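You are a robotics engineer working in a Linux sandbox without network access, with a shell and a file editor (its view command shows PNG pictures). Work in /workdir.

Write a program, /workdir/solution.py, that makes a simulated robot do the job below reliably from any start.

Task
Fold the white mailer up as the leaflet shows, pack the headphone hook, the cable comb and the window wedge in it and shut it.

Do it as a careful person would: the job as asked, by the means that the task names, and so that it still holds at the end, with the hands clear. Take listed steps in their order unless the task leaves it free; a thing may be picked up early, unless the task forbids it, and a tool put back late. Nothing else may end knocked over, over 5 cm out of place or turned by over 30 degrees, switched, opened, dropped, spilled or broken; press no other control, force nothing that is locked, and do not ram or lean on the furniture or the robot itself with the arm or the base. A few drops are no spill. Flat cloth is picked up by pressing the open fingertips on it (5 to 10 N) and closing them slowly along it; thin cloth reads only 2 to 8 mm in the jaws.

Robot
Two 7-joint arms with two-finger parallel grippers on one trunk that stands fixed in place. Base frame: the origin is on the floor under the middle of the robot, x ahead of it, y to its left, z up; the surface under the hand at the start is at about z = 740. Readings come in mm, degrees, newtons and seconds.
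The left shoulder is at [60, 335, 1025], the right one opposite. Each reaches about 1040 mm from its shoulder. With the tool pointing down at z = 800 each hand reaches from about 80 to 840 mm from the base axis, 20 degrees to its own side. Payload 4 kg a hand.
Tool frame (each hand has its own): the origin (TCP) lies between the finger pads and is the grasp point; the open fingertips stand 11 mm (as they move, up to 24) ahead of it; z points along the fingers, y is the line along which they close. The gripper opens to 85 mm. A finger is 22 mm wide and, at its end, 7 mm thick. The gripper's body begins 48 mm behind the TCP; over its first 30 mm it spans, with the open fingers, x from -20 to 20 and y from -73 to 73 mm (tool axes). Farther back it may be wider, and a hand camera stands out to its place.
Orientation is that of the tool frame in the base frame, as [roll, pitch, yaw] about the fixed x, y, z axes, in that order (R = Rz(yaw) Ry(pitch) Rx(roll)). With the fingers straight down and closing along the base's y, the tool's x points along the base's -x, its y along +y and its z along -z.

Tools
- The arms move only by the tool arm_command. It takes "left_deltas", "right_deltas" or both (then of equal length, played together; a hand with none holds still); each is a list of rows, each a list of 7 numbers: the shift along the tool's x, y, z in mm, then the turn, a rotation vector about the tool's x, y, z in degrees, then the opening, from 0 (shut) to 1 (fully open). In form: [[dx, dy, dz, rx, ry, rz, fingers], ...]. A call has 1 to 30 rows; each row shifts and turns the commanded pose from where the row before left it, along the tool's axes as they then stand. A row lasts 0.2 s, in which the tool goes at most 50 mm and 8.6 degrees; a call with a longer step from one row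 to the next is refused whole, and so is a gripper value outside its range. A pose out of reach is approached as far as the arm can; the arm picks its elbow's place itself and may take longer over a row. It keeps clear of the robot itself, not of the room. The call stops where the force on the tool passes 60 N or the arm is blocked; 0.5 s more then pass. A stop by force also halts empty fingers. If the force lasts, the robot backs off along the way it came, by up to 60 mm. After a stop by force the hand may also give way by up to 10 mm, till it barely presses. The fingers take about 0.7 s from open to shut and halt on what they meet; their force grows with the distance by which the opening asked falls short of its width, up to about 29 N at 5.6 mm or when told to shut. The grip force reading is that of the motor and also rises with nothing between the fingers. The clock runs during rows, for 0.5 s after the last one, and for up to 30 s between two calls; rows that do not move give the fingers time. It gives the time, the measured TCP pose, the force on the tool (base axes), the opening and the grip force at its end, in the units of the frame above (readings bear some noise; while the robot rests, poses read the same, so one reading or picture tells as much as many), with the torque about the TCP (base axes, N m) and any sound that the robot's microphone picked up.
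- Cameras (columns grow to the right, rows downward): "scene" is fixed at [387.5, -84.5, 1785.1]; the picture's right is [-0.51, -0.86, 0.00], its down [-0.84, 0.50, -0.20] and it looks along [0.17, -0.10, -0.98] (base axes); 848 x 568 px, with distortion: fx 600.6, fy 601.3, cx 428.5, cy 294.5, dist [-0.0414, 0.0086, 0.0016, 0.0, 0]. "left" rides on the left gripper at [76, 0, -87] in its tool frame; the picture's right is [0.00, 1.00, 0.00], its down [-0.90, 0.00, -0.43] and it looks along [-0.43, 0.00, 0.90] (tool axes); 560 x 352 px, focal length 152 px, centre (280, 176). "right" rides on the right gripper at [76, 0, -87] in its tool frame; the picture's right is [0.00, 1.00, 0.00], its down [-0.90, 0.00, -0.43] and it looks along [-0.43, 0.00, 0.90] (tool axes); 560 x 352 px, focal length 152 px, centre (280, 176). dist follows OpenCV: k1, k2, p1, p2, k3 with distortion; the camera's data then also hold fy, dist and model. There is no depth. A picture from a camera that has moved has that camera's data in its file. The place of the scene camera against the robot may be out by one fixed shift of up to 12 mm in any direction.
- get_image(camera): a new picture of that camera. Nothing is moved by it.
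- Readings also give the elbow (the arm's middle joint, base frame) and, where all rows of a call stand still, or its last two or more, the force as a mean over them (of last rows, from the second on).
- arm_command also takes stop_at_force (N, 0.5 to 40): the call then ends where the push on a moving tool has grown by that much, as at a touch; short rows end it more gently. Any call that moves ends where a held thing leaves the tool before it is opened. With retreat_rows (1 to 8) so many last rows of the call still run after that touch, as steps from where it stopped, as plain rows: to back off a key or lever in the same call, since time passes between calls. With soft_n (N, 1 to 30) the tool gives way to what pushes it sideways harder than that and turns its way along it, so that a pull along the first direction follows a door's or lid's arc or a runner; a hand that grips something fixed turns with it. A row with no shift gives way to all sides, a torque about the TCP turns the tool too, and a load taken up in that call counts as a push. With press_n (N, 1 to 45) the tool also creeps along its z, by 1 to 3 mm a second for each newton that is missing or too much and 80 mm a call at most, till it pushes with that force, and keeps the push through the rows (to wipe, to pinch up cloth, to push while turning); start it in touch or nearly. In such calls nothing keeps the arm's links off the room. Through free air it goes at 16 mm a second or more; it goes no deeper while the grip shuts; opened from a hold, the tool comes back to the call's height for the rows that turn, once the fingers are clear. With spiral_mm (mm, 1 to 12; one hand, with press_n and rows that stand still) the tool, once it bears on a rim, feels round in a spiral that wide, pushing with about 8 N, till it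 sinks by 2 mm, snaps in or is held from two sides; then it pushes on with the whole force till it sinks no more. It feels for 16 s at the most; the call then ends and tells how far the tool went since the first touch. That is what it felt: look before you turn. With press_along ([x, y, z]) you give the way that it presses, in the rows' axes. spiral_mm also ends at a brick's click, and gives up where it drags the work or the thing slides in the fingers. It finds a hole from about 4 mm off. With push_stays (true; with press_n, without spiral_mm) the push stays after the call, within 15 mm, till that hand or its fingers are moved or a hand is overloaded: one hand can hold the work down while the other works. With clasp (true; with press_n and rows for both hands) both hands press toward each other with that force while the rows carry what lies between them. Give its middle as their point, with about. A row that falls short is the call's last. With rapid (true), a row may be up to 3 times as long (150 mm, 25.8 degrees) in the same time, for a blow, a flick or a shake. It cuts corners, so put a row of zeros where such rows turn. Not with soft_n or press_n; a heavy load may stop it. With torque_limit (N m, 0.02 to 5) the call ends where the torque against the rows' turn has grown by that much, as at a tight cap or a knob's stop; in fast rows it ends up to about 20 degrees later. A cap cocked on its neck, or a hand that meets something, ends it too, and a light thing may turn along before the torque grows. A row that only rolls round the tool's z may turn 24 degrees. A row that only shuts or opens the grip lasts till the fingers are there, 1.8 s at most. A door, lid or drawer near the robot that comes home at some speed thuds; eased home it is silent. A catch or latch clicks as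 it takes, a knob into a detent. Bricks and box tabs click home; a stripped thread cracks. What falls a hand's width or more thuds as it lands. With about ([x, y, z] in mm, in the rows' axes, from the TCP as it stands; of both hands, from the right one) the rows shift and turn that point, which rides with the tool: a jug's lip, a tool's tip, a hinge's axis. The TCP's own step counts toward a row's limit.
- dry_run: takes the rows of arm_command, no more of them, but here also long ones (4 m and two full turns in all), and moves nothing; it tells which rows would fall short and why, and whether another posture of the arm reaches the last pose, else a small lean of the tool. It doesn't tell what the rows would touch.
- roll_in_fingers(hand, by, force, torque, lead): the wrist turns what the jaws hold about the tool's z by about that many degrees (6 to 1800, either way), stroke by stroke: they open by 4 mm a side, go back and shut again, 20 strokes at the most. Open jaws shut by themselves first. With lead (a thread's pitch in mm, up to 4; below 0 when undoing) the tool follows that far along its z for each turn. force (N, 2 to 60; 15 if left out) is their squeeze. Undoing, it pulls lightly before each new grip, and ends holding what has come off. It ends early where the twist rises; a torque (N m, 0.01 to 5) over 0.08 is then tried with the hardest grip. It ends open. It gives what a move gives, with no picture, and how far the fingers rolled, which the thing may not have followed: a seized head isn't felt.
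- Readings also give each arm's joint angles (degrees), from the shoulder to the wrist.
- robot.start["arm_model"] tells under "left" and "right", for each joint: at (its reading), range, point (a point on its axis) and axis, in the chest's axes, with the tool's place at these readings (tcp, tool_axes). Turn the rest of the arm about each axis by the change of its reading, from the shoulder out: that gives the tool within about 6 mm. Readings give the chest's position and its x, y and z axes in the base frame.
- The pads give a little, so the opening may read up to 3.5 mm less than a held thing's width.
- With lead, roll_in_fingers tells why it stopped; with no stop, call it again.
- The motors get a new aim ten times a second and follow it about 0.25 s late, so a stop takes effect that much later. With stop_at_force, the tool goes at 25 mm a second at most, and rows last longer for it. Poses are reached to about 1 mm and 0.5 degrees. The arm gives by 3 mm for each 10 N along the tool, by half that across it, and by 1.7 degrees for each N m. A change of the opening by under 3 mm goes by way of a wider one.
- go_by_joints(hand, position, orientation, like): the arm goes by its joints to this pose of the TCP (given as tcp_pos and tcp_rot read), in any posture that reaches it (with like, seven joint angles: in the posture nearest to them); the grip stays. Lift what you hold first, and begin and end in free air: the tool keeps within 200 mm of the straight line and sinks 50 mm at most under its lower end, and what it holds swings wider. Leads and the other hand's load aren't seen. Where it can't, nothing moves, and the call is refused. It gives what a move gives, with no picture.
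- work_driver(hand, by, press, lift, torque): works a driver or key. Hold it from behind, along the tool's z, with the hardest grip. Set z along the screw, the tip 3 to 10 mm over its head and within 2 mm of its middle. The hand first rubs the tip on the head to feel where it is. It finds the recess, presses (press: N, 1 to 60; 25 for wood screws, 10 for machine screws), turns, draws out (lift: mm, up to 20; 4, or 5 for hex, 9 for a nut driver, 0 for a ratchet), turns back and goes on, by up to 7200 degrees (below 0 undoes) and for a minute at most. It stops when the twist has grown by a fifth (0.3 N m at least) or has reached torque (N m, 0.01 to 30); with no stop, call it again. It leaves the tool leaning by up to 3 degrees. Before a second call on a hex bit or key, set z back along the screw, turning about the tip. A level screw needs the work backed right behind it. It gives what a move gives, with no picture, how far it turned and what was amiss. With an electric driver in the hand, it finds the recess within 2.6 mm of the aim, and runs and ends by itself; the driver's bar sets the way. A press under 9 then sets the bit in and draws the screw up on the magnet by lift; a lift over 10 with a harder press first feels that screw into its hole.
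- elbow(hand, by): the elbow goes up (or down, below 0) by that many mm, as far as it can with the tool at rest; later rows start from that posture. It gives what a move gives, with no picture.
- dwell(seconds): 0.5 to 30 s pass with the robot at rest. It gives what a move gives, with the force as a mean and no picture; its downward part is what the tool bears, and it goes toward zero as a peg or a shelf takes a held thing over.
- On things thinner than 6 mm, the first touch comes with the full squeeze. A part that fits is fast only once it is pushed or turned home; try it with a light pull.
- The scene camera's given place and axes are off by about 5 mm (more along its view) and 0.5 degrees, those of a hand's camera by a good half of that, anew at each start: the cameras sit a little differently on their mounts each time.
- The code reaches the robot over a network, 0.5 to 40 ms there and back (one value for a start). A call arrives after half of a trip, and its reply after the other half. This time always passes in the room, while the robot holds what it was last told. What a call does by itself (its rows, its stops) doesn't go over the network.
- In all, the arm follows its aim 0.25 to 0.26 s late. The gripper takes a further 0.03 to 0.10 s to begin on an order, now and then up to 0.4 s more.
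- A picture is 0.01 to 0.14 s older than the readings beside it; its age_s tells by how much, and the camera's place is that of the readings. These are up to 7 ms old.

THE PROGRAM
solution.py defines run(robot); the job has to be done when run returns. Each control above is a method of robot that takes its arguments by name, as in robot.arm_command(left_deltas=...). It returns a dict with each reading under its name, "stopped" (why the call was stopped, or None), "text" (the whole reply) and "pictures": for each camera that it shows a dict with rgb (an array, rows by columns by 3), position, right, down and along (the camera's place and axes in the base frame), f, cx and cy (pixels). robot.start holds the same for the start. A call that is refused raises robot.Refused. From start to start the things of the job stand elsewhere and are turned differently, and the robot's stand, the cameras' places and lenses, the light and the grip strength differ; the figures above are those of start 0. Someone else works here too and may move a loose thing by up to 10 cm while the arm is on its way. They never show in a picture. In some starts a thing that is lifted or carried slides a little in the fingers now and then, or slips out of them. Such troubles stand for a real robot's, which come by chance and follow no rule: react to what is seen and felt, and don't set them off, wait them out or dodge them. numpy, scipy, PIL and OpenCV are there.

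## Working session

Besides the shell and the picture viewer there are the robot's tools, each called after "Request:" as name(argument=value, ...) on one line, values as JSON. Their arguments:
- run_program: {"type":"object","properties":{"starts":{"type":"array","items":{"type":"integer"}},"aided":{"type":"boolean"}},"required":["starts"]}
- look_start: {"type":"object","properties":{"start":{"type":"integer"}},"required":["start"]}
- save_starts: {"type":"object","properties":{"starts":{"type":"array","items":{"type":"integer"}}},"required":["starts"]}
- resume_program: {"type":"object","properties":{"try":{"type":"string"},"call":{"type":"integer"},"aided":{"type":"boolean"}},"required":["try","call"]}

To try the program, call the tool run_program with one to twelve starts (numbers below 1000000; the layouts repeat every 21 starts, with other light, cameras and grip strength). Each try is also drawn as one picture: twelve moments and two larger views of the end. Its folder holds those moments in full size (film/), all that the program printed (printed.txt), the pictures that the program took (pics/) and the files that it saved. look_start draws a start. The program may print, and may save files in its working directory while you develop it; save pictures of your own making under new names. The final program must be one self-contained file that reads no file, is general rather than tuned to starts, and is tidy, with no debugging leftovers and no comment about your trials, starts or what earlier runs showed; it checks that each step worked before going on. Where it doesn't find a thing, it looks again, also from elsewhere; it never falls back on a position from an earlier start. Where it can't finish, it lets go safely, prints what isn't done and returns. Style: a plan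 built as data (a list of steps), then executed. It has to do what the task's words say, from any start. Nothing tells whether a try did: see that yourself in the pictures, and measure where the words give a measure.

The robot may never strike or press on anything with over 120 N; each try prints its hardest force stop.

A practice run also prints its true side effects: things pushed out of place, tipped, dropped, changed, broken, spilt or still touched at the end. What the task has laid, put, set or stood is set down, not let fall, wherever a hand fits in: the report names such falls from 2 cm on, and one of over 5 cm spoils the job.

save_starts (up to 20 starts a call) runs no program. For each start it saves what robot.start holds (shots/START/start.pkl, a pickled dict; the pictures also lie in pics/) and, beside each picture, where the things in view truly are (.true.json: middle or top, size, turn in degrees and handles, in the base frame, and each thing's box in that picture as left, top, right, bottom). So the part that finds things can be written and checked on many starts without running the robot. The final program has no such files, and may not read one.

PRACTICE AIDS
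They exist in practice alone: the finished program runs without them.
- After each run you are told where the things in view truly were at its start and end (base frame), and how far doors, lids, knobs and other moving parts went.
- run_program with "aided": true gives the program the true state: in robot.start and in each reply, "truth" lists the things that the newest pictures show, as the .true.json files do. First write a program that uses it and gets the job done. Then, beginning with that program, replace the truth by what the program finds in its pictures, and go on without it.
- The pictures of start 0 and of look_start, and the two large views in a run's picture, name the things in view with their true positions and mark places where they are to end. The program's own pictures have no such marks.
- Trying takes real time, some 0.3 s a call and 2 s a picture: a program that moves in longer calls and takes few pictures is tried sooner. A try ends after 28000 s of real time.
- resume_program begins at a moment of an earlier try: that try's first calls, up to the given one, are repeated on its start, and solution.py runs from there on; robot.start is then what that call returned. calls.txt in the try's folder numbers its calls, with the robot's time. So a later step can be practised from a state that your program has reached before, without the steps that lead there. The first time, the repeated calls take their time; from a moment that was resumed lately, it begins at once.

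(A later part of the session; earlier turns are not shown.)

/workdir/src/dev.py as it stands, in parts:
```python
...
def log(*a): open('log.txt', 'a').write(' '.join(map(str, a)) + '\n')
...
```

Request:
run_program(starts=[9,12,5,8,10,17], aided=true)

```text
start 9: the program ran to its end; ended at 324 s after 271 calls; force stops 0; side effects: od wedge is still touched; picture: runs/046_start9/film.png
truly, at the start (base frame, mm): white mailer middle [506.0, 53.0, 741.0], turned -90.0 degrees; headphone hook middle [598.0, -248.0, 748.0], turned 156.0 degrees; white mailer inside top [510.0, 53.0, 743.0], turned -90.0 degrees; cable comb middle [725.0, 258.0, 748.0], turned -5.0 degrees; window wedge middle [635.0, -130.0, 748.0], turned 28.0 degrees; white mailer left front ear middle [419.0, 168.0, 741.0], turned to -0.0 degrees (shut 90.0, open 0.0); white mailer right inner wall middle [507.0, -141.0, 741.0], turned to 0.0 degrees (shut 90.0, open 0.0); white mailer left outer wall middle [505.0, 178.0, 741.0], turned to -0.0 degrees (shut 90.0, open 0.0); white mailer front wall middle [418.0, 53.0, 741.0], turned to 0.0 degrees (shut 90.0, open 0.0); white mailer left wall top middle [505.0, 213.0, 741.0], turned to 0.0 degrees (shut 90.0, open 0.0); white mailer right wall top middle [507.0, -107.0, 741.0], turned to 0.0 degrees (shut 90.0, open 0.0); white mailer left inner wall middle [505.0, 247.0, 741.0], turned to 0.0 degrees (shut 90.0, open 0.0); white mailer right outer wall middle [507.0, -72.0, 741.0], turned to -0.0 degrees (shut 90.0, open 0.0); white mailer left back ear middle [592.0, 169.0, 741.0], turned to 0.0 degrees (shut 90.0, open 0.0); white mailer right front ear middle [420.0, -62.0, 741.0], turned to -0.0 degrees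 (shut 90.0, open 0.0); white mailer back wall middle [594.0, 54.0, 741.0], turned to -0.0 degrees (shut 90.0, open 0.0)
truly, at the end (base frame, mm): white mailer middle [563.0, 14.0, 741.0], turned -89.0 degrees; headphone hook middle [598.0, -248.0, 748.0], turned 156.0 degrees; white mailer inside top [567.0, 14.0, 743.0], turned -89.0 degrees; cable comb middle [725.0, 258.0, 748.0], turned -5.0 degrees; window wedge middle [712.0, -204.0, 785.0], turned 110.0 degrees; white mailer right lid wing middle [627.0, -91.0, 860.0], turned to 4.8 degrees (shut 90.0, open 0.0); white mailer left lid wing middle [626.0, 120.0, 859.0], turned to 0.9 degrees (shut 90.0, open 0.0); white mailer right back ear middle [599.0, -76.0, 774.0], turned to 89.5 degrees (shut 90.0, open 0.0); white mailer left wall top middle [562.0, 104.0, 805.0], turned to 89.7 degrees (shut 90.0, open 0.0); white mailer left outer wall middle [562.0, 107.0, 773.0], turned to 89.5 degrees (shut 90.0, open 0.0); white mailer right outer wall middle [564.0, -80.0, 773.0], turned to 89.5 degrees (shut 90.0, open 0.0); white mailer right wall top middle [564.0, -77.0, 805.0], turned to 87.9 degrees (shut 90.0, open 0.0); white mailer left inner wall middle [562.0, 100.0, 774.0], turned to 89.7 degrees (shut 90.0, open 0.0); white mailer right inner wall middle [564.0, -73.0, 774.0], turned to 91.4 degrees (shut 90.0, open 0.0); white mailer back wall middle [623.0, 14.0, 773.0], turned to 84.1 degrees (shut 90.0, open 0.0); white mailer tuck flap middle [631.0, 14.0, 942.0], turned to -0.0 degrees (shut 90.0, open 0.0)
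truly, parts that move: white mailer left front ear turns from 90 (shut) to 0 (open) degrees: -0 at the start, -7 to 161.1 on the way, 89.5 at the end; white mailer right inner wall turns from 90 (shut) to 0 (open) degrees: 0 at the start, 0 to 117.8 on the way, 91.4 at the end; white mailer left outer wall turns from 90 (shut) to 0 (open) degrees: -0 at the start, -0 to 90.4 on the way, 89.5 at the end; white mailer front wall turns from 90 (shut) to 0 (open) degrees: 0 at the start, 0 to 138.3 on the way, 89.3 at the end; white mailer left wall top turns from 90 (shut) to 0 (open) degrees: 0 at the start, -0.7 to 90.9 on the way, 89.7 at the end; white mailer right wall top turns from 90 (shut) to 0 (open) degrees: 0 at the start, -0.3 to 90.3 on the way, 87.9 at the end; white mailer left inner wall turns from 90 (shut) to 0 (open) degrees: 0 at the start, 0 to 100.7 on the way, 89.7 at the end; white mailer right outer wall turns from 90 (shut) to 0 (open) degrees: -0 at the start, -0.2 to 90.4 on the way, 89.5 at the end

start 12: the program ran to its end; ended at 88 s after 68 calls; force stops 1, the hardest at 60 N; side effects: od mailer is still touched; od mailer left dust is still touched; picture: runs/046_start12/film.png
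truly, at the start (base frame, mm): white mailer middle [428.0, -5.0, 741.0], turned -81.0 degrees; headphone hook middle [621.0, -182.0, 748.0], turned 178.0 degrees; white mailer inside top [432.0, -4.0, 743.0], turned -81.0 degrees; cable comb middle [664.0, 193.0, 748.0], turned -92.0 degrees; window wedge middle [427.0, -323.0, 748.0], turned 177.0 degrees; white mailer left back ear middle [496.0, 122.0, 741.0], turned to 0.0 degrees (shut 90.0, open 0.0); white mailer left lid wing middle [585.0, 125.0, 741.0], turned to 0.0 degrees (shut 90.0, open 0.0); white mailer left wall top middle [404.0, 153.0, 741.0], turned to 0.0 degrees (shut 90.0, open 0.0); white mailer left outer wall middle [409.0, 118.0, 741.0], turned to -0.0 degrees (shut 90.0, open 0.0); white mailer left inner wall middle [399.0, 187.0, 741.0], turned to 0.0 degrees (shut 90.0, open 0.0); white mailer back wall middle [515.0, 8.0, 741.0], turned to -0.0 degrees (shut 90.0, open 0.0); white mailer lid middle [601.0, 21.0, 741.0], turned to -0.0 degrees (shut 90.0, open 0.0); white mailer right inner wall middle [457.0, -197.0, 741.0], turned to 0.0 degrees (shut 90.0, open 0.0); white mailer right wall top middle [452.0, -163.0, 741.0], turned to 0.0 degrees (shut 90.0, open 0.0); white mailer tuck flap middle [682.0, 34.0, 741.0], turned to -0.0 degrees (shut 90.0, open 0.0); white mailer left front ear middle [325.0, 96.0, 741.0], turned to -0.0 degrees (shut 90.0, open 0.0)
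truly, at the end (base frame, mm): white mailer middle [414.0, -17.0, 741.0], turned -93.0 degrees; headphone hook middle [621.0, -182.0, 748.0], turned 178.0 degrees; white mailer inside top [418.0, -17.0, 743.0], turned -93.0 degrees; cable comb middle [664.0, 193.0, 748.0], turned -92.0 degrees; window wedge middle [427.0, -323.0, 748.0], turned 177.0 degrees; white mailer left lid wing middle [492.0, 81.0, 858.0], turned to 30.4 degrees (shut 90.0, open 0.0); white mailer front wall middle [348.0, -13.0, 771.0], turned to 71.8 degrees (shut 90.0, open 0.0); white mailer back wall middle [479.0, -20.0, 772.0], turned to 73.4 degrees (shut 90.0, open 0.0); white mailer left back ear middle [485.0, 95.0, 770.0], turned to 0.1 degrees (shut 90.0, open 0.0); white mailer right outer wall middle [407.0, -142.0, 742.0], turned to 0.2 degrees (shut 90.0, open 0.0); white mailer lid middle [498.0, -21.0, 856.0], turned to 6.2 degrees (shut 90.0, open 0.0); white mailer right front ear middle [342.0, -128.0, 770.0], turned to -0.8 degrees (shut 90.0, open 0.0); white mailer right back ear middle [473.0, -135.0, 770.0], turned to -0.2 degrees (shut 90.0, open 0.0); white mailer tuck flap middle [513.0, -22.0, 937.0], turned to -0.0 degrees (shut 90.0, open 0.0); white mailer right wall top middle [406.0, -176.0, 742.0], turned to 1.0 degrees (shut 90.0, open 0.0); white mailer right lid wing middle [492.0, -126.0, 856.0], turned to 1.2 degrees (shut 90.0, open 0.0)
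truly, parts that move: white mailer left back ear turns from 90 (shut) to 0 (open) degrees: 0 at the start, 0 to 0.1 on the way, 0.1 at the end; white mailer left lid wing turns from 90 (shut) to 0 (open) degrees: 0 at the start, 0 to 33.9 on the way, 30.4 at the end; white mailer left wall top turns from 90 (shut) to 0 (open) degrees: 0 at the start, 0 to 0 on the way, -0 at the end; white mailer left outer wall turns from 90 (shut) to 0 (open) degrees: -0 at the start, -0 to 0.2 on the way, -0 at the end; white mailer left inner wall turns from 90 (shut) to 0 (open) degrees: 0 at the start, 0 to 0 on the way, -0 at the end; white mailer back wall turns from 90 (shut) to 0 (open) degrees: -0 at the start, -0.2 to 73.4 on the way, 73.4 at the end; white mailer lid turns from 90 (shut) to 0 (open) degrees: -0 at the start, -0 to 6.2 on the way, 6.2 at the end; white mailer right inner wall turns from 90 (shut) to 0 (open) degrees: 0 at the start, 0 to 6.9 on the way, 6.9 at the end

start 5: the program ran to its end; ended at 496 s after 411 calls; force stops 0; side effects: none; picture: runs/046_start5/film.png
truly, at the start (base frame, mm): white mailer middle [557.0, -41.0, 741.0], turned -62.0 degrees; headphone hook middle [557.0, -318.0, 748.0], turned -71.0 degrees; white mailer inside top [561.0, -39.0, 743.0], turned -62.0 degrees; cable comb middle [747.0, 212.0, 748.0], turned -49.0 degrees; window wedge middle [684.0, -424.0, 748.0], turned -52.0 degrees; white mailer left inner wall middle [466.0, 131.0, 741.0], turned to 0.0 degrees (shut 90.0, open 0.0); white mailer left wall top middle [482.0, 100.0, 741.0], turned to 0.0 degrees (shut 90.0, open 0.0); white mailer left back ear middle [580.0, 101.0, 741.0], turned to 0.0 degrees (shut 90.0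, open 0.0); white mailer left outer wall middle [499.0, 70.0, 741.0], turned to -0.0 degrees (shut 90.0, open 0.0); white mailer left lid wing middle [663.0, 134.0, 741.0], turned to 0.0 degrees (shut 90.0, open 0.0); white mailer left front ear middle [427.0, 20.0, 741.0], turned to -0.0 degrees (shut 90.0, open 0.0); white mailer right front ear middle [534.0, -183.0, 741.0], turned to -0.0 degrees (shut 90.0, open 0.0); white mailer back wall middle [635.0, 0.0, 741.0], turned to -0.0 degrees (shut 90.0, open 0.0); white mailer right inner wall middle [648.0, -213.0, 741.0], turned to 0.0 degrees (shut 90.0, open 0.0); white mailer lid middle [711.0, 40.0, 741.0], turned to -0.0 degrees (shut 90.0, open 0.0); white mailer right wall top middle [632.0, -182.0, 741.0], turned to 0.0 degrees (shut 90.0, open 0.0)
truly, at the end (base frame, mm): white mailer middle [549.0, -13.0, 741.0], turned -112.0 degrees; headphone hook middle [546.0, -9.0, 751.0], turned -22.0 degrees; white mailer inside top [553.0, -15.0, 743.0], turned -112.0 degrees; cable comb middle [564.0, 42.0, 751.0], turned 158.0 degrees; window wedge middle [528.0, -60.0, 751.0], turned -19.0 degrees; white mailer right lid wing middle [540.0, -114.0, 852.0], turned to -51.7 degrees (shut 90.0, open 0.0); white mailer right wall top middle [515.0, -97.0, 805.0], turned to 88.7 degrees (shut 90.0, open 0.0); white mailer left lid wing middle [584.0, 61.0, 818.0], turned to 88.9 degrees (shut 90.0, open 0.0); white mailer left front ear middle [554.0, 81.0, 771.0], turned to 91.7 degrees (shut 90.0, open 0.0); white mailer right outer wall middle [514.0, -100.0, 773.0], turned to 89.6 degrees (shut 90.0, open 0.0); white mailer tuck flap middle [506.0, 4.0, 888.0], turned to -5.4 degrees (shut 90.0, open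 0.0); white mailer left inner wall middle [622.0, 167.0, 743.0], turned to 0.8 degrees (shut 90.0, open 0.0); white mailer right inner wall middle [517.0, -93.0, 774.0], turned to 90.6 degrees (shut 90.0, open 0.0); white mailer left wall top middle [609.0, 135.0, 742.0], turned to 0.8 degrees (shut 90.0, open 0.0); white mailer left outer wall middle [596.0, 103.0, 742.0], turned to 0.0 degrees (shut 90.0, open 0.0); white mailer left back ear middle [615.0, 57.0, 774.0], turned to 89.3 degrees (shut 90.0, open 0.0)
truly, parts that move: white mailer left inner wall turns from 90 (shut) to 0 (open) degrees: 0 at the start, -0.3 to 1.1 on the way, 0.8 at the end; white mailer left wall top turns from 90 (shut) to 0 (open) degrees: 0 at the start, -0.5 to 1.7 on the way, 0.8 at the end; white mailer left back ear turns from 90 (shut) to 0 (open) degrees: 0 at the start, -28.6 to 158.4 on the way, 89.3 at the end; white mailer left outer wall turns from 90 (shut) to 0 (open) degrees: -0 at the start, -2.7 to 8 on the way, 0 at the end; white mailer left lid wing turns from 90 (shut) to 0 (open) degrees: 0 at the start, 0 to 155.7 on the way, 88.9 at the end; white mailer left front ear turns from 90 (shut) to 0 (open) degrees: -0 at the start, -2.9 to 161.2 on the way, 91.7 at the end; white mailer right front ear turns from 90 (shut) to 0 (open) degrees: -0 at the start, -2.9 to 160.9 on the way, 90 at the end; white mailer back wall turns from 90 (shut) to 0 (open) degrees: -0 at the start, -0.3 to 91.2 on the way, 84.2 at the end

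start 8: the program ran to its end; ended at 397 s after 330 calls; force stops 0; side effects: od mailer right side is still touched; od mailer right roll is still touched; od mailer right inner is still touched; od mailer left side is still touched; od mailer left inner is still touched; picture: runs/046_start8/film.png
truly, at the start (base frame, mm): white mailer middle [634.0, 8.0, 741.0], turned 74.0 degrees; headphone hook middle [572.0, -291.0, 748.0], turned -46.0 degrees; white mailer inside top [631.0, 9.0, 743.0], turned 74.0 degrees; cable comb middle [572.0, 311.0, 748.0], turned 18.0 degrees; window wedge middle [713.0, -199.0, 748.0], turned 47.0 degrees; white mailer right lid wing middle [496.0, 158.0, 741.0], turned to 0.0 degrees (shut 90.0, open 0.0); white mailer right back ear middle [583.0, 143.0, 741.0], turned to 0.0 degrees (shut 90.0, open 0.0); white mailer left inner wall middle [580.0, -178.0, 741.0], turned to 0.0 degrees (shut 90.0, open 0.0); white mailer left wall top middle [590.0, -145.0, 741.0], turned to 0.0 degrees (shut 90.0, open 0.0); white mailer lid middle [467.0, 57.0, 741.0], turned to -0.0 degrees (shut 90.0, open 0.0); white mailer left back ear middle [519.0, -78.0, 741.0], turned to 0.0 degrees (shut 90.0, open 0.0); white mailer tuck flap middle [388.0, 80.0, 741.0], turned to -0.0 degrees (shut 90.0, open 0.0); white mailer left outer wall middle [599.0, -112.0, 741.0], turned to -0.0 degrees (shut 90.0, open 0.0); white mailer right wall top middle [679.0, 162.0, 741.0], turned to 0.0 degrees (shut 90.0, open 0.0); white mailer back wall middle [550.0, 33.0, 741.0], turned to -0.0 degrees (shut 90.0, open 0.0); white mailer right outer wall middle [669.0, 128.0, 741.0], turned to -0.0 degrees (shut 90.0, open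 0.0)
truly, at the end (base frame, mm): white mailer middle [495.0, 16.0, 869.0], turned -90.0 degrees; headphone hook middle [572.0, -291.0, 748.0], turned -46.0 degrees; white mailer inside top [499.0, 16.0, 870.0], turned -90.0 degrees; cable comb middle [572.0, 311.0, 748.0], turned 18.0 degrees; window wedge middle [713.0, -199.0, 748.0], turned 47.0 degrees; white mailer left back ear middle [535.0, 104.0, 901.0], turned to 89.4 degrees (shut 90.0, open 0.0); white mailer left outer wall middle [501.0, 108.0, 906.0], turned to 89.5 degrees (shut 90.0, open 0.0); white mailer left inner wall middle [502.0, 98.0, 908.0], turned to 103.4 degrees (shut 90.0, open 0.0); white mailer right wall top middle [505.0, -78.0, 926.0], turned to 88.7 degrees (shut 90.0, open 0.0); white mailer right outer wall middle [500.0, -79.0, 895.0], turned to 89.5 degrees (shut 90.0, open 0.0); white mailer right inner wall middle [500.0, -72.0, 896.0], turned to 90.7 degrees (shut 90.0, open 0.0); white mailer left wall top middle [507.0, 103.0, 938.0], turned to 71.1 degrees (shut 90.0, open 0.0); white mailer left front ear middle [470.0, 104.0, 910.0], turned to 89.5 degrees (shut 90.0, open 0.0); white mailer right front ear middle [468.0, -76.0, 899.0], turned to 89.5 degrees (shut 90.0, open 0.0); white mailer right lid wing middle [581.0, -96.0, 968.0], turned to -0.9 degrees (shut 90.0, open 0.0); white mailer left lid wing middle [578.0, 114.0, 981.0], turned to 11.6 degrees (shut 90.0, open 0.0)
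truly, parts that move: white mailer right lid wing turns from 90 (shut) to 0 (open) degrees: 0 at the start, -0.9 to 7 on the way, -0.9 at the end; white mailer right back ear turns from 90 (shut) to 0 (open) degrees: 0 at the start, -18.5 to 159.6 on the way, 89.5 at the end; white mailer left inner wall turns from 90 (shut) to 0 (open) degrees: 0 at the start, 0 to 103.4 on the way, 103.4 at the end; white mailer left wall top turns from 90 (shut) to 0 (open) degrees: 0 at the start, 0 to 92.4 on the way, 71.1 at the end; white mailer lid turns from 90 (shut) to 0 (open) degrees: -0 at the start, -26.5 to 36 on the way, -4.8 at the end; white mailer left back ear turns from 90 (shut) to 0 (open) degrees: 0 at the start, -18.5 to 160.4 on the way, 89.4 at the end; white mailer tuck flap turns from 90 (shut) to 0 (open) degrees: -0 at the start, -0 to 0.1 on the way, 0 at the end; white mailer left outer wall turns from 90 (shut) to 0 (open) degrees: -0 at the start, -0.1 to 90.4 on the way, 89.5 at the end

start 10: the program ran to its end; ended at 74 s after 50 calls; force stops 0; side effects: od mailer front is still touched; picture: runs/046_start10/film.png
truly, at the start (base frame, mm): white mailer middle [498.0, -157.0, 741.0], turned -75.0 degrees; headphone hook middle [715.0, -377.0, 748.0], turned -25.0 degrees; white mailer inside top [502.0, -156.0, 743.0], turned -75.0 degrees; cable comb middle [672.0, 113.0, 748.0], turned 21.0 degrees; window wedge middle [787.0, -270.0, 748.0], turned -8.0 degrees; white mailer left inner wall middle [448.0, 31.0, 741.0], turned to 0.0 degrees (shut 90.0, open 0.0); white mailer left wall top middle [457.0, -3.0, 741.0], turned to 0.0 degrees (shut 90.0, open 0.0); white mailer right inner wall middle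 [549.0, -344.0, 741.0], turned to 0.0 degrees (shut 90.0, open 0.0); white mailer right front ear middle [444.0, -290.0, 741.0], turned to -0.0 degrees (shut 90.0, open 0.0); white mailer right wall top middle [540.0, -311.0, 741.0], turned to 0.0 degrees (shut 90.0, open 0.0); white mailer left outer wall middle [466.0, -36.0, 741.0], turned to -0.0 degrees (shut 90.0, open 0.0); white mailer right outer wall middle [531.0, -278.0, 741.0], turned to -0.0 degrees (shut 90.0, open 0.0); white mailer left back ear middle [552.0, -23.0, 741.0], turned to 0.0 degrees (shut 90.0, open 0.0); white mailer left front ear middle [385.0, -68.0, 741.0], turned to -0.0 degrees (shut 90.0, open 0.0); white mailer left lid wing middle [640.0, -10.0, 741.0], turned to 0.0 degrees (shut 90.0, open 0.0); white mailer right back ear middle [612.0, -245.0, 741.0], turned to 0.0 degrees (shut 90.0, open 0.0)
truly, at the end (base frame, mm): white mailer middle [477.0, -26.0, 742.0], turned -89.0 degrees; headphone hook middle [715.0, -377.0, 748.0], turned -25.0 degrees; white mailer inside top [481.0, -26.0, 744.0], turned -89.0 degrees; cable comb middle [674.0, 126.0, 748.0], turned 1.0 degrees; window wedge middle [787.0, -270.0, 748.0], turned -8.0 degrees; white mailer front wall middle [421.0, -27.0, 773.0], turned to 90.2 degrees (shut 90.0, open 0.0); white mailer right front ear middle [422.0, -142.0, 771.0], turned to -1.1 degrees (shut 90.0, open 0.0); white mailer right outer wall middle [479.0, -151.0, 741.0], turned to 0.5 degrees (shut 90.0, open 0.0); white mailer right wall top middle [480.0, -186.0, 742.0], turned to 0.0 degrees (shut 90.0, open 0.0); white mailer left front ear middle [418.0, 88.0, 773.0], turned to -1.1 degrees (shut 90.0, open 0.0); white mailer back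 wall middle [565.0, -24.0, 742.0], turned to -0.0 degrees (shut 90.0, open 0.0); white mailer right back ear middle [566.0, -139.0, 742.0], turned to 0.5 degrees (shut 90.0, open 0.0); white mailer right inner wall middle [480.0, -220.0, 742.0], turned to -0.0 degrees (shut 90.0, open 0.0); white mailer left outer wall middle [475.0, 99.0, 743.0], turned to 0.0 degrees (shut 90.0, open 0.0); white mailer left wall top middle [474.0, 134.0, 744.0], turned to -0.0 degrees (shut 90.0, open 0.0); white mailer left back ear middle [562.0, 91.0, 743.0], turned to 0.1 degrees (shut 90.0, open 0.0)
truly, parts that move: white mailer left inner wall turns from 90 (shut) to 0 (open) degrees: 0 at the start, 0 to 0 on the way, -0 at the end; white mailer left wall top turns from 90 (shut) to 0 (open) degrees: 0 at the start, 0 to 0 on the way, -0 at the end; white mailer right inner wall turns from 90 (shut) to 0 (open) degrees: 0 at the start, 0 to 0 on the way, -0 at the end; white mailer right front ear turns from 90 (shut) to 0 (open) degrees: -0 at the start, -4.2 to -0 on the way, -1.1 at the end; white mailer right wall top turns from 90 (shut) to 0 (open) degrees: 0 at the start, 0 to 0 on the way, 0 at the end; white mailer left outer wall turns from 90 (shut) to 0 (open) degrees: -0 at the start, -0 to 0.1 on the way, 0 at the end; white mailer right outer wall turns from 90 (shut) to 0 (open) degrees: -0 at the start, -0 to 0.5 on the way, 0.5 at the end; white mailer left back ear turns from 90 (shut) to 0 (open) degrees: 0 at the start, 0 to 0.1 on the way, 0.1 at the end

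start 17: the program ran to its end; ended at 430 s after 362 calls; force stops 0; side effects: none; picture: runs/046_start17/film.png
truly, at the start (base frame, mm): white mailer middle [576.0, -19.0, 741.0], turned -107.0 degrees; headphone hook middle [632.0, -395.0, 748.0], turned -97.0 degrees; white mailer inside top [580.0, -20.0, 743.0], turned -107.0 degrees; cable comb middle [601.0, 286.0, 748.0], turned 123.0 degrees; window wedge middle [856.0, -304.0, 748.0], turned 117.0 degrees; white mailer left front ear middle [526.0, 116.0, 741.0], turned to -0.0 degrees (shut 90.0, open 0.0); white mailer right inner wall middle [521.0, -205.0, 741.0], turned to 0.0 degrees (shut 90.0, open 0.0); white mailer left inner wall middle [632.0, 167.0, 741.0], turned to 0.0 degrees (shut 90.0, open 0.0); white mailer left wall top middle [622.0, 134.0, 741.0], turned to 0.0 degrees (shut 90.0, open 0.0); white mailer left outer wall middle [612.0, 101.0, 741.0], turned to -0.0 degrees (shut 90.0, open 0.0); white mailer right wall top middle [530.0, -172.0, 741.0], turned to 0.0 degrees (shut 90.0, open 0.0); white mailer right outer wall middle [540.0, -138.0, 741.0], turned to -0.0 degrees (shut 90.0, open 0.0); white mailer front wall middle [492.0, 6.0, 741.0], turned to 0.0 degrees (shut 90.0, open 0.0); white mailer right front ear middle [460.0, -104.0, 741.0], turned to -0.0 degrees (shut 90.0, open 0.0); white mailer right back ear middle [626.0, -154.0, 741.0], turned to 0.0 degrees (shut 90.0, open 0.0); white mailer left back ear middle [692.0, 66.0, 741.0], turned to 0.0 degrees (shut 90.0, open 0.0)
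truly, at the end (base frame, mm): white mailer middle [491.0, 30.0, 741.0], turned -78.0 degrees; headphone hook middle [490.0, 29.0, 751.0], turned 12.0 degrees; white mailer inside top [495.0, 31.0, 743.0], turned -78.0 degrees; cable comb middle [478.0, 84.0, 751.0], turned 12.0 degrees; window wedge middle [504.0, -27.0, 751.0], turned -166.0 degrees; white mailer left outer wall middle [465.0, 153.0, 742.0], turned to 0.3 degrees (shut 90.0, open 0.0); white mailer left front ear middle [436.0, 111.0, 776.0], turned to 88.7 degrees (shut 90.0, open 0.0); white mailer left back ear middle [525.0, 136.0, 780.0], turned to 75.1 degrees (shut 90.0, open 0.0); white mailer left wall top middle [458.0, 187.0, 742.0], turned to -0.3 degrees (shut 90.0, open 0.0); white mailer left inner wall middle [451.0, 220.0, 742.0], turned to -0.3 degrees (shut 90.0, open 0.0); white mailer front wall middle [430.0, 17.0, 772.0], turned to 79.4 degrees (shut 90.0, open 0.0); white mailer back wall middle [565.0, 46.0, 767.0], turned to 53.8 degrees (shut 90.0, open 0.0); white mailer right lid wing middle [655.0, -41.0, 814.0], turned to -22.4 degrees (shut 90.0, open 0.0); white mailer left lid wing middle [607.0, 162.0, 822.0], turned to 0.6 degrees (shut 90.0, open 0.0); white mailer right back ear middle [566.0, -55.0, 780.0], turned to 69.0 degrees (shut 90.0, open 0.0); white mailer lid middle [629.0, 59.0, 821.0], turned to -22.2 degrees (shut 90.0, open 0.0)
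truly, parts that move: white mailer left front ear turns from 90 (shut) to 0 (open) degrees: -0 at the start, -1.7 to 159.3 on the way, 88.7 at the end; white mailer right inner wall turns from 90 (shut) to 0 (open) degrees: 0 at the start, -0.6 to 1.1 on the way, 1.1 at the end; white mailer left inner wall turns from 90 (shut) to 0 (open) degrees: 0 at the start, -0.3 to 7.1 on the way, -0.3 at the end; white mailer left wall top turns from 90 (shut) to 0 (open) degrees: 0 at the start, -0.9 to 8 on the way, -0.3 at the end; white mailer left outer wall turns from 90 (shut) to 0 (open) degrees: -0 at the start, -4.6 to 5.3 on the way, 0.3 at the end; white mailer right wall top turns from 90 (shut) to 0 (open) degrees: 0 at the start, -0.4 to 1 on the way, 1 at the end; white mailer right outer wall turns from 90 (shut) to 0 (open) degrees: -0 at the start, -2.1 to 4.6 on the way, 0.1 at the end; white mailer front wall turns from 90 (shut) to 0 (open) degrees: 0 at the start, 0 to 135.3 on the way, 79.4 at the end
```

```bash
cd /workdir; for d in runs/046*; do echo "== $d"; grep -E "LOOK|GiveUp:|Error" $d/log.txt | tail -2 | cut -c1-260; done
```

```text
== runs/046_start10
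46 LOOK front done F=80 | [496.0, -159.0, 742.0] -75.0 0  ? (121s)
<run_path>.GiveUp: a pose is out of reach
== runs/046_start12
67 LOOK held F=72 B=15 L=3 wL=34 | [418.0, -14.0, 741.0] -92.0 0  ? (186s)
<run_path>.GiveUp: the hand met something: stopped in row 9 (right hand): the force on the tool passed its limit at 60 N (the readings are from after the stop); the commanded pose is now the measured one
== runs/046_start17
361 LOOK wall pressed F=79 B=54 L=-22 feL=89 beL=75 feR=87 beR=69 | [491.0, 30.0, 741.0] -78.0 0  ?wR (875s)
<run_path>.GiveUp: a pose is out of reach
== runs/046_start5
407 LOOK shut F=91 B=84 L=71 T=-5 feL=92 beL=89 wL=89 oR=90 tR=89 iR=91 wR=-76 | [549.0, -15.0, 741.0] -112.0 0  ?feR,beR (1072s)
411 LOOK end T=-5 feL=92 beL=89 wL=89 oR=90 tR=89 iR=91 wR=-52 | [549.0, -13.0, 741.0] -112.0 0  ?F,B,L,feR,beR (1079s)
== runs/046_start8
328 LOOK latched B=84 L=-5 feL=90 beL=89 oL=89 tL=72 iL=101 wL=12 feR=90 oR=90 tR=90 iR=90 | [555.0, -7.0, 742.0] -89.0 1  ?F,beR (803s)
<run_path>.GiveUp: the hand met something: stopped in row 5 (right hand): the arm was blocked; the commanded pose is now the measured one
== runs/046_start9
267 LOOK near B=84 L=4 feL=90 oL=90 tL=90 iL=90 beR=90 oR=90 tR=88 iR=91 wR=5 | [563.0, 14.0, 741.0] -89.0 0  ?F,beL,feR (699s)
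<run_path>.GiveUp: a pose is out of reach
```

```bash
cd /workdir; cat > lg.sh <<'E'
#!/bin/bash
# lg.sh run from to [width]
awk -v a=$2 -v b=$3 '($1+0>=a && $1+0<=b) || /GiveUp:|Error/' runs/$1/log.txt | sed -E 's/\.[0-9]( |\])/\1/g; s/\[ /[/g; s/\. / /g; s/\.\]/]/g; s/\.0,/,/g; s/ t=[0-9]+//; s/ \([0-9]+s\)//; s/ ?\?[a-zA-Z,]*$//' | cut -c1-${4:-200}
E
chmod +x lg.sh; echo S10; ./lg.sh 046_start10 46 60 330; echo S12; ./lg.sh 046_start12 42 70 200
```

```text
S10
46 LOOK front done F=80 | [496, -159, 742] -75 0 
47 grip_front |+ [41 -64 99] e[-0 -0 -0] F[0 0 0] g45 |- [-214 -75 169] e[0 -0 -0] F[-0 0 -0] g0
48 grip_front |+ [41 -65 24] e[-0 -0 -1] F[0 -0 -0] g45
49 grip_front |+ [42 -55 26] e[0 0 0] F[-0 0 0] g3
50 slide |+ [-107 -48 26] e[11 -0 0] F[4 1 2] g3 right hand out of reach, approached as far as the arm can: row 15 (row 15: the arm would meet the other arm; short by 10 mm and 1 degrees)
<run_path>.GiveUp: a pose is out of reach
S12
42 crease_front |- [-28 -90 42] e[-0 -0 -0] F[0 0 -0] g0
43 crease_front |+ [31 29 90] e[0 -5 -4] F[0 0 -0] g0 |- [-148 -100 122] e[-0 -0 -0] F[-0 -0 -0] g0
46 LOOK front done F=81 | [426, -6, 742] -81 0 
47 grip_front |+ [40 -62 99] e[-2 0 -0] F[0 -0 0] g45 |- [-214 -74 169 ] e[0 0 -1 ] F[0 -0 0] g0
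48 grip_front |+ [41 -62 23] e[-0 0 -2] F[-0 -1 -0] g45
49 grip_front |+ [41 -56 26] e[-0 0 0] F[0 -0 -0] g3
50 slide |+ [28 -77 26] e[-1 0 0] F[0 -1 1] g3
53 LOOK slid F=90 | [411, -5, 742] -90 0 
54 lift_back |- [-198 129 109] e[1 -0 -0 ] F[-0 0 0] g0
55 lift_back |+ [56 -56 60] e[-0 0 0 ] F[-0 -0 0] g3 |- [-174 159 69] e[0 -0 -0] F[-0 -0 -0] g0
57 LOOK tilted F=88 oR=3 tR=8 iR=7 | [411, -15, 789] -90 18 
58 lift_back |- [-65 165 15 ] e[0 0 -1] F[0 0 0] g0
59 lift_back |+ [50 -56 47] e[0 1 -0] F[1 -0 0] g3
60 release_fron |+ [49 -57 128] e[-2 0 1] F[-0 0 -0] g36
62 LOOK on finger F=81 wL=3 | [415, -13, 758] -92 15 
63 lift_back |+ [30 5 39] e[0 0 -0] F[-0 -0 0] g0
64 lift_back |+ [30 6 12] e[0 1 2] F[1 1 6] g0
65 lift_back |+ [30 7 6] e[0 2 -3] F[3 -1 23] g0
67 LOOK held F=72 B=15 L=3 wL=34 | [418, -14, 741] -92 0 
68 lift_back |- [-69 102 102] e[-4 26 -5] F[-2 1 1] g0 stops so far: 1, the hardest at 60 N stopped in row 9 (right hand): the force on the tool passed its limit at 60 N (the readings are from after t
<run_path>.GiveUp: the hand met something: stopped in row 9 (right hand): the force on the tool passed its limit at 60 N (the readings are from after the stop); the commanded pose is now the measured 
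```

```bash
cd /workdir; for s in 5 17 8 9; do echo S$s; grep LOOK runs/046_start$s/log.txt | sed -E 's/\.0//g; s/ \([0-9]+s\)//; s/ ?\?[a-zA-Z,]*$//; s/LOOK //; s/, 74[12]\]/]/; s/(fe|be)[LR]=(8[7-9]|9[0-2]) //g' | grep -v survey | awk '$1<255' | cut -c1-110 > tmp/l$s.txt; done; paste -d'\n' /dev/null; cat tmp/l5.txt | sed -n '1,200p' | grep -vE "ear over|lifting"; echo; cat tmp/l17.txt | grep -vE "ear over|lifting" | head -30
```

```text
S5
S17
S8
S9
18 at the front  | [557, -41] -62 0 
35 front lifted F=23 | [553, -44] -62 0 
41 front over F=136 feL=-3 feR=-3 | [556, -42] -62 0 
46 front done F=79 | [555, -43] -62 0 
53 slid F=90 | [527, -15] -90 0 
57 tilted F=88 oR=3 tR=8 iR=7 | [527, -23, 789] -90 18 
62 on finger F=79 wL=2 | [530, -24, 758] -92 15 
67 held F=72 B=16 L=4 wL=34 | [533, -25] -93 0 
70 back up F=72 B=89 L=5 wL=23 | [533, -27] -95 0 
75 back lifted F=72 B=38 wL=16 | [532, -27] -95 0 
81 back over L=18 beL=-29 beR=-29 | [517, -27] -91 0 
86 back done beL=-13 | [518, -27] -91 0 
93 slid F=90 B=84 L=10 beR=-13 | [554, -15] -90 0 
101 spread F=71 B=66 L=9 beL=-12 beR=-12 | [556, -13] -91 0 
119 ears done F=69 B=66 L=9 beL=-12 | [557, -14] -91 0 
128 spread F=68 B=65 L=9 beL=-12 | [556, -14] -91 0 
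146 ears done F=69 B=64 L=9 | [557, -13] -91 0 
155 slid F=90 B=68 L=9 | [557, -16] -91 0 
168 side done F=90 B=70 L=9 feR=86 | [557, -16] -91 0 
176 slid F=89 B=71 L=9 feR=86 | [558, -15] -91 0 
186 bent F=90 L=9 beR=93 oR=90 tR=35 iR=13 | [557, -14] -91 0 
189 opened F=90 L=9 beR=93 oR=90 tR=36 iR=11 | [557, -14] -91 0 
193 half down F=90 B=73 oR=89 tR=42 iR=96 | [557, -14] -91 0 
198 inner bent F=90 B=73 L=9 beR=86 | [557, -14] -91 0 
205 back upright F=90 B=87 L=10 beR=86 | [557, -14] -91 0 
210 pushed up F=90 B=86 L=10 oR=88 tR=39 iR=65 | [557, -14] -91 0 
213 half down F=90 B=86 L=10 oR=86 tR=51 iR=89 | [557, -13] -91 0 
216 down F=90 B=86 L=10 oR=90 tR=56 iR=118 | [556, -14] -91 0 
224 latched F=90 B=86 oR=90 tR=91 iR=89 | [557, -13] -91 0 
230 side held F=90 B=84 L=-4 oR=90 tR=90 iR=90 | [559, -13] -91 0 
235 up again B=84 L=-4 oR=90 tR=90 iR=90 | [559, -12] -91 0 
238 bent F=90 B=84 L=-4 oR=90 tR=90 iR=90 | [559, -13] -91 0 
241 opened B=84 L=-4 oR=90 tR=90 iR=90 | [559, -12] -91 0 
244 half down F=90 B=84 oR=90 tR=90 iR=90 | [559, -12] -91 0 
247 down B=84 oR=90 tR=90 iR=90 | [559, -12] -91 0 

17 at the front  | [576, -19] -107 0 
34 front lifted F=20 | [574, -18] -107 0 
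40 front over F=135 feL=-2 feR=-2 | [577, -19] -107 0 
45 front done F=79 | [576, -18] -107 0 
52 slid F=90 | [545, -15] -90 0 
56 tilted F=89 oL=3 tL=8 iL=7 | [544, -7, 789] -90 18 
61 on finger F=79 wR=2 | [549, -6, 758] -89 15 
66 held F=72 B=16 L=4 wR=33 | [552, -5] -88 0 
69 back up F=72 B=93 L=4 wR=22 | [554, -3] -85 0 
74 back lifted F=72 B=40 wR=16 | [553, -3] -85 0 
80 back over beL=-4 beR=-4 oR=-2 wR=-42 | [507, 7, 744] -99 1 
86 back done wR=-21 | [509, 7] -98 0 
93 slid F=90 B=69 L=-18 wR=-21 | [553, 5] -90 0 
101 spread F=73 B=65 L=-18 | [554, 5] -90 0 
119 ears done F=70 B=61 L=-18 | [555, 5] -90 0 
128 spread F=69 B=61 L=-18 wR=-21 | [555, 5] -90 0 
146 ears done F=69 B=60 L=-18 wR=-21 | [555, 5] -90 0 
155 slid F=90 B=60 L=-18 | [555, 5] -90 0 
168 side done F=90 B=62 L=-18 | [555, 4] -90 0 
176 slid F=89 B=63 L=-19 | [556, 5] -90 0 
186 bent F=90 B=64 L=-19 wR=-21 | [557, 5] -90 0 
189 opened F=90 B=64 wR=-21 | [557, 5] -90 0 
193 half down F=90 B=64 | [557, 5] -90 0 
198 inner bent F=90 B=64 L=-19 | [557, 5] -90 0 
205 back upright F=90 B=51 | [557, 5] -90 0 
210 pushed up F=90 B=51 | [557, 5] -90 0 
213 half down F=90 B=51 | [557, 5] -90 0 
216 down F=90 B=51 wR=-22 | [557, 5] -90 0 
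227 latched F=90 B=54 beR=83 wR=-22 | [554, 6] -91 0 
233 side held F=79 B=54 L=-22 wR=-22 | [556, 7] -92 0 
```

```bash
cd /workdir; echo S5; ./lg.sh 046_start5 150 183 170 | grep -v LOOK; echo S17; ./lg.sh 046_start17 76 82 170;  ./lg.sh 046_start17 156 183 170 | grep -v LOOK; echo S9;  ./lg.sh 046_start9 156 183 170 | grep -v LOOK
```

```text
S5
150 grip_front |+ [43 -72 100] e[1 -0 0] F[0 -0 0] g45 |- [-214 -75 170 ] e[0 -0 -0 ] F[0 -0 0] g0
151 grip_front |+ [41 -73 25] e[-1 -0 -0] F[1 -0 -0] g45
152 grip_front |+ [42 -56 26] e[1 -0 0] F[0 0 -0] g3
156 hold_front |+ [39 -55 22] e[0 0 1] F[0 0 3] g3
157 raise_side |- [-281 -4 100 ] e[-1 0 -0] F[0 -0 0] g0
158 raise_side |+ [40 -56 26] e[1 -0 0] F[-0 0 0] g3
159 raise_side |+ [45 -56 39] e[0 -0 1] F[0 -0 -0] g3 |- [-258 -5 54] e[-0 -0 -0] F[0 0 0] g0
160 raise_side |- [-203 -5 21] e[0 -0 -0] F[0 -0 -0] g0
161 raise_side |+ [39 -56 22] e[0 -0 1] F[-0 -0 2] g3 |- [-205 -0 23] e[0 -0 -0] F[0 0 -0] g0
162 raise_side |- [-86 -1 112] e[0 -1 -1] F[-0 -1 -0] g0
163 leave_side |+ [39 -57 22] e[1 -0 1] F[-0 0 3] g3 |- [-86 -1 113] e[0 -1 -1] F[-0 0 0] g0
164 leave_side |- [-185 2 63] e[1 2 -1 ] F[0 0 0] g0
165 leave_side |- [-213 -75 171 ] e[1 -0 1 ] F[-0 0 0] g0
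169 release_fron |+ [72 -56 93 ] e[1 0 0] F[0 -0 1] g36
170 let_go |+ [216 -75 170] e[1 0 0] F[-0 -0 -0] g0 |- [-213 -75 169] e[1 -0 -0 ] F[-0 -0 -0] g0
171 grip_front |+ [215 -75 170] e[0 -0 0] F[0 -0 -0] g0 |- [-40 -57 98] e[1 -0 -1] F[-0 0 0] g45
172 grip_front |- [-41 -55 25] e[0 0 -0] F[0 -0 0 ] g45
173 grip_front |- [-41 -56 26] e[0 0 0] F[-0 1 0] g3
177 hold_front |- [-39 -56 23] e[1 0 2] F[0 1 4 ] g3
178 raise_side |+ [278 -5 99] e[-1 -0 -0] F[-0 -0 -0] g0
179 raise_side |- [-41 -58 26] e[-1 -0 0] F[0 0 -0] g3
180 raise_side |+ [258 -5 54] e[0 0 -0] F[-0 -0 -0] g0 |- [-47 -57 38] e[-0 0 0] F[0 -0 1 ] g3
181 raise_side |+ [203 -6 21] e[-1 -1 -0] F[0 0 -0] g0
182 raise_side |+ [206 -0 23] e[0 -0 -0] F[1 0 -0] g0 |- [-40 -57 23] e[0 -0 2] F[-1 -2 4] g3
183 raise_side |+ [86 -1 113] e[-1 -1 -0] F[0 0 0] g0
S17
76 crease_back |- [-177 -0 9] e[1 -0 -10 ] F[-2 -4 26] g86
77 crease_back |+ [70 -39 48] e[4 1 1] F[6 4 2] g0
78 crease_back |+ [70 -40 47] e[4 0 0] F[5 2 1] g0 |- [-176 1 8] e[3 -0 9] F[-1 -1 24 ] g87
80 LOOK back over beL=-4 beR=-4 oR=-2 wR=-42 | [507, 7, 744] -99 1 
81 crease_back |+ [65 112 94] e[-0 -0 -0 ] F[-0 0 -0] g0
82 crease_back |+ [147 131 125] e[-53 213 -53] F[2 1 1 ] g0 |- [-176 -0 14] e[37 78 -170] F[-0 0 0] g85 stopped in row 4 (left hand): the held thing left the tool; the co
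<run_path>.GiveUp: a pose is out of reach
156 hold_front |+ [42 -56 24] e[0 -0 3] F[0 -1 8] g3
157 raise_side |- [-280 -6 99] e[-0 -1 -0] F[1 -0 0] g0
158 raise_side |+ [42 -56 24] e[0 -0 -1] F[0 -0 0] g3
159 raise_side |+ [49 -58 37] e[1 -1 0] F[-0 0 0] g3 |- [-257 -5 54] e[0 -0 -0] F[0 -0 0] g0
160 raise_side |- [-204 -4 21] e[-0 0 -0] F[-0 0 -0] g0
161 raise_side |+ [42 -56 23] e[0 -0 2] F[-0 -0 3] g3 |- [-205 0 24 ] e[0 0 0] F[-0 0 -0] g0
162 raise_side |- [-86 -0 113] e[0 -0 -0] F[-0 -0 0] g0
163 leave_side |+ [42 -56 23] e[0 -0 2] F[-0 0 3] g3 |- [-87 0 113] e[0 0 -0] F[0 -0 -0] g0
164 leave_side |- [-187 -0 62] e[-0 -0 -1] F[0 -0 -0] g0
165 leave_side |- [-215 -74 171 ] e[-0 0 1] F[-0 0 -0] g0
169 release_fron |+ [74 -57 90] e[0 -0 -1] F[-0 -0 -0] g36
170 let_go |+ [215 -74 170] e[0 0 0] F[-0 0 -0] g0 |- [-215 -74 169] e[-0 0 -0] F[0 0 0] g0
171 grip_front |+ [215 -75 170 ] e[-0 -0 0] F[0 -0 0] g0 |- [-40 -56 100] e[1 0 0] F[-0 1 0] g45
172 grip_front |- [-41 -57 25] e[0 -0 -0] F[-0 0 -0] g45
173 grip_front |- [-42 -55 25] e[-0 1 0 ] F[0 -0 0] g3
177 hold_front |- [-41 -55 25] e[-0 1 4] F[-0 -1 7] g3
178 raise_side |+ [280 -6 100] e[0 -1 0] F[-0 -0 -0] g0
179 raise_side |- [-41 -56 25] e[-0 1 -0] F[0 -1 0] g3
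180 raise_side |+ [257 -5 55] e[-0 -0 0] F[0 0 0] g0 |- [-47 -57 38] e[-0 0 0] F[0 -0 -0] g3
181 raise_side |+ [203 -3 22] e[-0 1 0] F[-0 0 -0] g0
182 raise_side |+ [205 0 25] e[-0 0 1] F[-0 0 0] g0 |- [-40 -56 24] e[0 1 3] F[-1 -1 6] g3
183 raise_side |+ [87 1 114] e[-0 1 -0] F[-0 -0 -0] g0
<run_path>.GiveUp: a pose is out of reach
S9
156 raise_side |- [-277 -7 101] e[3 -2 1] F[0 0 0] g0
157 raise_side |+ [42 -57 27 ] e[1 0 1 ] F[-0 -0 -0] g3
158 raise_side |+ [48 -55 38] e[1 1 1] F[-0 0 -1] g3 |- [-256 -6 54] e[1 -1 -0] F[-0 -0 0] g0
159 raise_side |- [-201 -6 19] e[2 -1 -2] F[1 -0 -0] g0
160 raise_side |+ [42 -56 26] e[1 0 5] F[2 -2 8] g3 |- [-204 -0 22] e[1 -0 -1] F[0 0 0] g0
161 raise_side |- [-88 -0 116] e[-0 -0 1] F[-0 0 0] g0
162 leave_side |+ [41 -56 25] e[0 1 5 ] F[1 -1 8] g3 |- [-88 -0 115] e[-1 -0 1] F[-0 -0 -1 ] g0
163 leave_side |- [-187 0 62] e[-0 0 -1] F[-0 0 -0] g0
164 leave_side |- [-214 -74 170] e[1 0 0] F[-0 0 -0] g0
168 release_fron |+ [73 -59 91] e[-0 -0 -0] F[0 -0 0] g36
169 let_go |+ [216 -73 169 ] e[1 1 -1 ] F[-1 -0 -0] g0 |- [-214 -75 169] e[0 -0 -0] F[-0 0 0 ] g0
170 grip_front |+ [215 -74 169] e[0 0 -0] F[-0 0 -0] g0 |- [-43 -57 99] e[-1 -0 -0] F[-0 -0 0] g46
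171 grip_front |- [-41 -56 25] e[1 0 -1 ] F[-0 0 -0] g46
172 grip_front |- [-41 -56 26] e[0 -0 0] F[0 0 0] g3
176 hold_front |- [-39 -56 25] e[0 -0 4] F[-1 -1 7] g4
177 raise_side |+ [279 -4 99] e[-0 0 -0] F[0 0 0] g0
178 raise_side |- [-39 -56 25] e[0 -0 -0] F[0 -0 1] g4
179 raise_side |+ [256 -4 52] e[-1 1 -2] F[-0 -0 -0] g0 |- [-46 -55 37] e[0 0 0] F[0 1 0] g3
180 raise_side |+ [205 -3 21] e[1 1 -0] F[0 0 -0] g0
181 raise_side |+ [207 1 25] e[1 1 1] F[-0 1 -0] g0 |- [-39 -56 23 ] e[0 0 2] F[0 -0 5] g3
182 raise_side |+ [88 2 115 ] e[0 2 0] F[0 0 -0] g0
183 bend_inner |+ [58 1 99] e[0 1 0] F[0 1 1] g0
<run_path>.GiveUp: a pose is out of reach
```

```bash
cd /workdir; for s in 8 9; do echo S$s; grep -vE "ear over|lifting" tmp/l$s.txt | head -$((s==8?22:40)); done | sed 's/ 0 $//'; ./lg.sh 046_start9 255 275 330
```

```text
S8
21 dragged  | [612, -9] 50
30 dragged  | [594, -20] 29
39 dragged  | [587, -25] 13
48 dragged  | [578, -28] -1
57 dragged  | [570, -25] -16
66 dragged  | [553, -18] -33
75 dragged  | [543, -7] -55
84 dragged  | [527, 5] -71
89 at the front  | [527, 5] -71
106 front lifted F=21 | [523, 1] -70
112 front over F=136 feL=-2 feR=-2 | [527, 3] -70
117 front done F=79 | [526, 2] -70
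124 slid F=90 | [502, 3] -90
128 tilted F=88 oR=3 tR=8 iR=7 | [503, -6, 790] -90 18 
133 on finger F=79 wL=2 | [506, -5, 759] -91 15 
138 held F=72 B=17 L=3 wL=34 | [509, -5] -92
141 back up F=72 B=93 L=-26 wL=24 oR=3 tR=5 | [510, -6, 757] -94 7 
146 back lifted F=72 B=39 L=-8 wL=16 | [511, -10] -101
152 back over F=41 L=32 beL=-18 wL=11 beR=-18 | [513, -10] -101
157 back done wL=11 beR=-6 | [513, -10] -102
164 slid F=89 B=81 L=15 wL=11 beR=-6 | [552, -9, 743] -90 1 
172 spread F=70 B=68 L=14 beL=-6 wL=11 beR=-6 | [555, -8] -90
S9
17 at the front  | [506, 53] -90
34 front lifted F=22 | [503, 55] -90
40 front over F=138 feL=-7 feR=-7 | [506, 54] -90
45 front done F=81 | [505, 54] -90
52 slid F=89 | [497, 15] -90
56 tilted F=88 oL=3 tL=8 iL=7 | [496, 22, 788] -90 18 
61 on finger F=80 wR=2 | [500, 23, 758] -88 14 
66 held F=73 B=15 L=4 wR=34 | [503, 24] -87
69 back up F=73 B=89 L=6 wR=22 | [502, 26] -85
74 back lifted F=73 B=38 wR=15 | [502, 26] -85
80 back over L=25 beL=-28 beR=-28 wR=5 | [494, 26] -87
85 back done beR=-12 wR=5 | [495, 26] -87
92 slid F=90 B=86 L=13 beR=-12 wR=5 | [554, 14] -90
100 spread F=72 B=72 L=12 beL=-12 | [555, 15] -91
118 ears done F=66 B=66 L=12 beL=-12 | [556, 15] -91
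127 spread F=66 B=62 L=12 beL=-10 wR=5 | [557, 15] -91
145 ears done F=68 B=62 L=12 wR=5 | [557, 15] -91
154 slid F=90 B=69 L=12 wR=5 | [558, 14] -91
167 side done F=90 B=70 L=12 wR=5 | [559, 14] -91
175 slid F=90 B=71 L=12 oL=47 | [559, 16] -91
185 bent F=89 oL=46 beR=93 oR=90 tR=36 iR=13 wR=5 | [560, 17] -90
188 opened F=89 oL=46 beR=93 oR=90 tR=36 iR=11 wR=5 | [560, 17] -90
192 half down F=89 oL=46 oR=88 tR=45 iR=92 wR=5 | [560, 17] -90
197 inner bent F=89 B=73 L=12 oL=46 beR=86 | [560, 17] -91
204 back upright F=89 B=85 L=13 oL=46 beR=86 | [559, 16] -91
209 pushed up F=89 oL=46 oR=86 tR=40 iR=63 wR=10 | [560, 17] -91
212 half down F=89 B=84 oL=46 oR=87 tR=55 iR=83 wR=10 | [560, 17] -91
215 down F=89 B=84 oL=46 oR=90 tR=58 iR=118 wR=10 | [559, 16] -91
223 latched F=89 B=84 oL=46 oR=90 tR=90 iR=90 wR=10 | [558, 16] -91
229 side held F=89 B=84 L=-2 oR=90 tR=90 iR=91 | [560, 15] -90
234 up again B=84 oL=90 tL=7 iL=6 oR=90 tR=90 iR=91 | [560, 15] -91
237 bent oL=90 tL=38 iL=13 oR=90 tR=89 iR=91 | [560, 15] -90
240 opened oL=90 tL=38 iL=10 oR=90 tR=89 iR=91 | [560, 15] -90
243 half down oL=90 tL=91 iL=43 oR=90 tR=89 iR=91 | [560, 15] -91
246 down oL=89 tL=84 iL=82 oR=90 tR=89 iR=91 | [564, 16] -92
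254 latched oL=90 tL=90 iL=90 oR=90 tR=89 iR=91 | [561, 15] -91
255 leave_walls |+ [89 -21 97] e[-0 -2 -0 ] F[0 -1 -0] g30 |- [-92 -8 92] e[0 2 4] F[-0 -0 0] g30
256 leave_walls |+ [215 -73 170] e[0 1 0] F[-0 -0 0 ] g0 |- [-215 -74 168] e[-0 0 -1] F[-0 -0 -0] g0
259 LOOK walls done feL=90 beL=90 oL=90 tL=90 iL=90 feR=90 beR=90 oR=90 tR=88 iR=91 wR=5 | [563, 14, 741] -89 0 
262 pick |+ [227 87 89] e[-0 2 1] F[-0 0 0] g57
264 LOOK above B=84 L=4 beL=90 oL=90 tL=90 iL=90 beR=90 oR=90 tR=88 iR=91 wR=5 | [563, 14, 741] -89 0 
265 pick |+ [176 72 40] e[-1 0 -0] F[0 -0 0] g57
267 LOOK near B=84 L=4 feL=90 oL=90 tL=90 iL=90 beR=90 oR=90 tR=88 iR=91 wR=5 | [563, 14, 741] -89 0 
268 pick |+ [149 61 14] e[0 -1 0] F[1 -0 -0] g57
269 pick |+ [147 62 12 ] e[0 -0 0] F[-0 -1 1] g30
270 pick |+ [147 61 51] e[0 -1 -0] F[0 -0 -0] g30
271 bring_near |+ [229 150 48] e[-6 -6 -3] F[1 -0 -0] g30 right hand out of reach, approached as far as the arm can: row 4 (row 4: joint 4 at its end (1 is at the shoulder); short by 10 mm and 0 degrees)
<run_path>.GiveUp: a pose is out of reach
```

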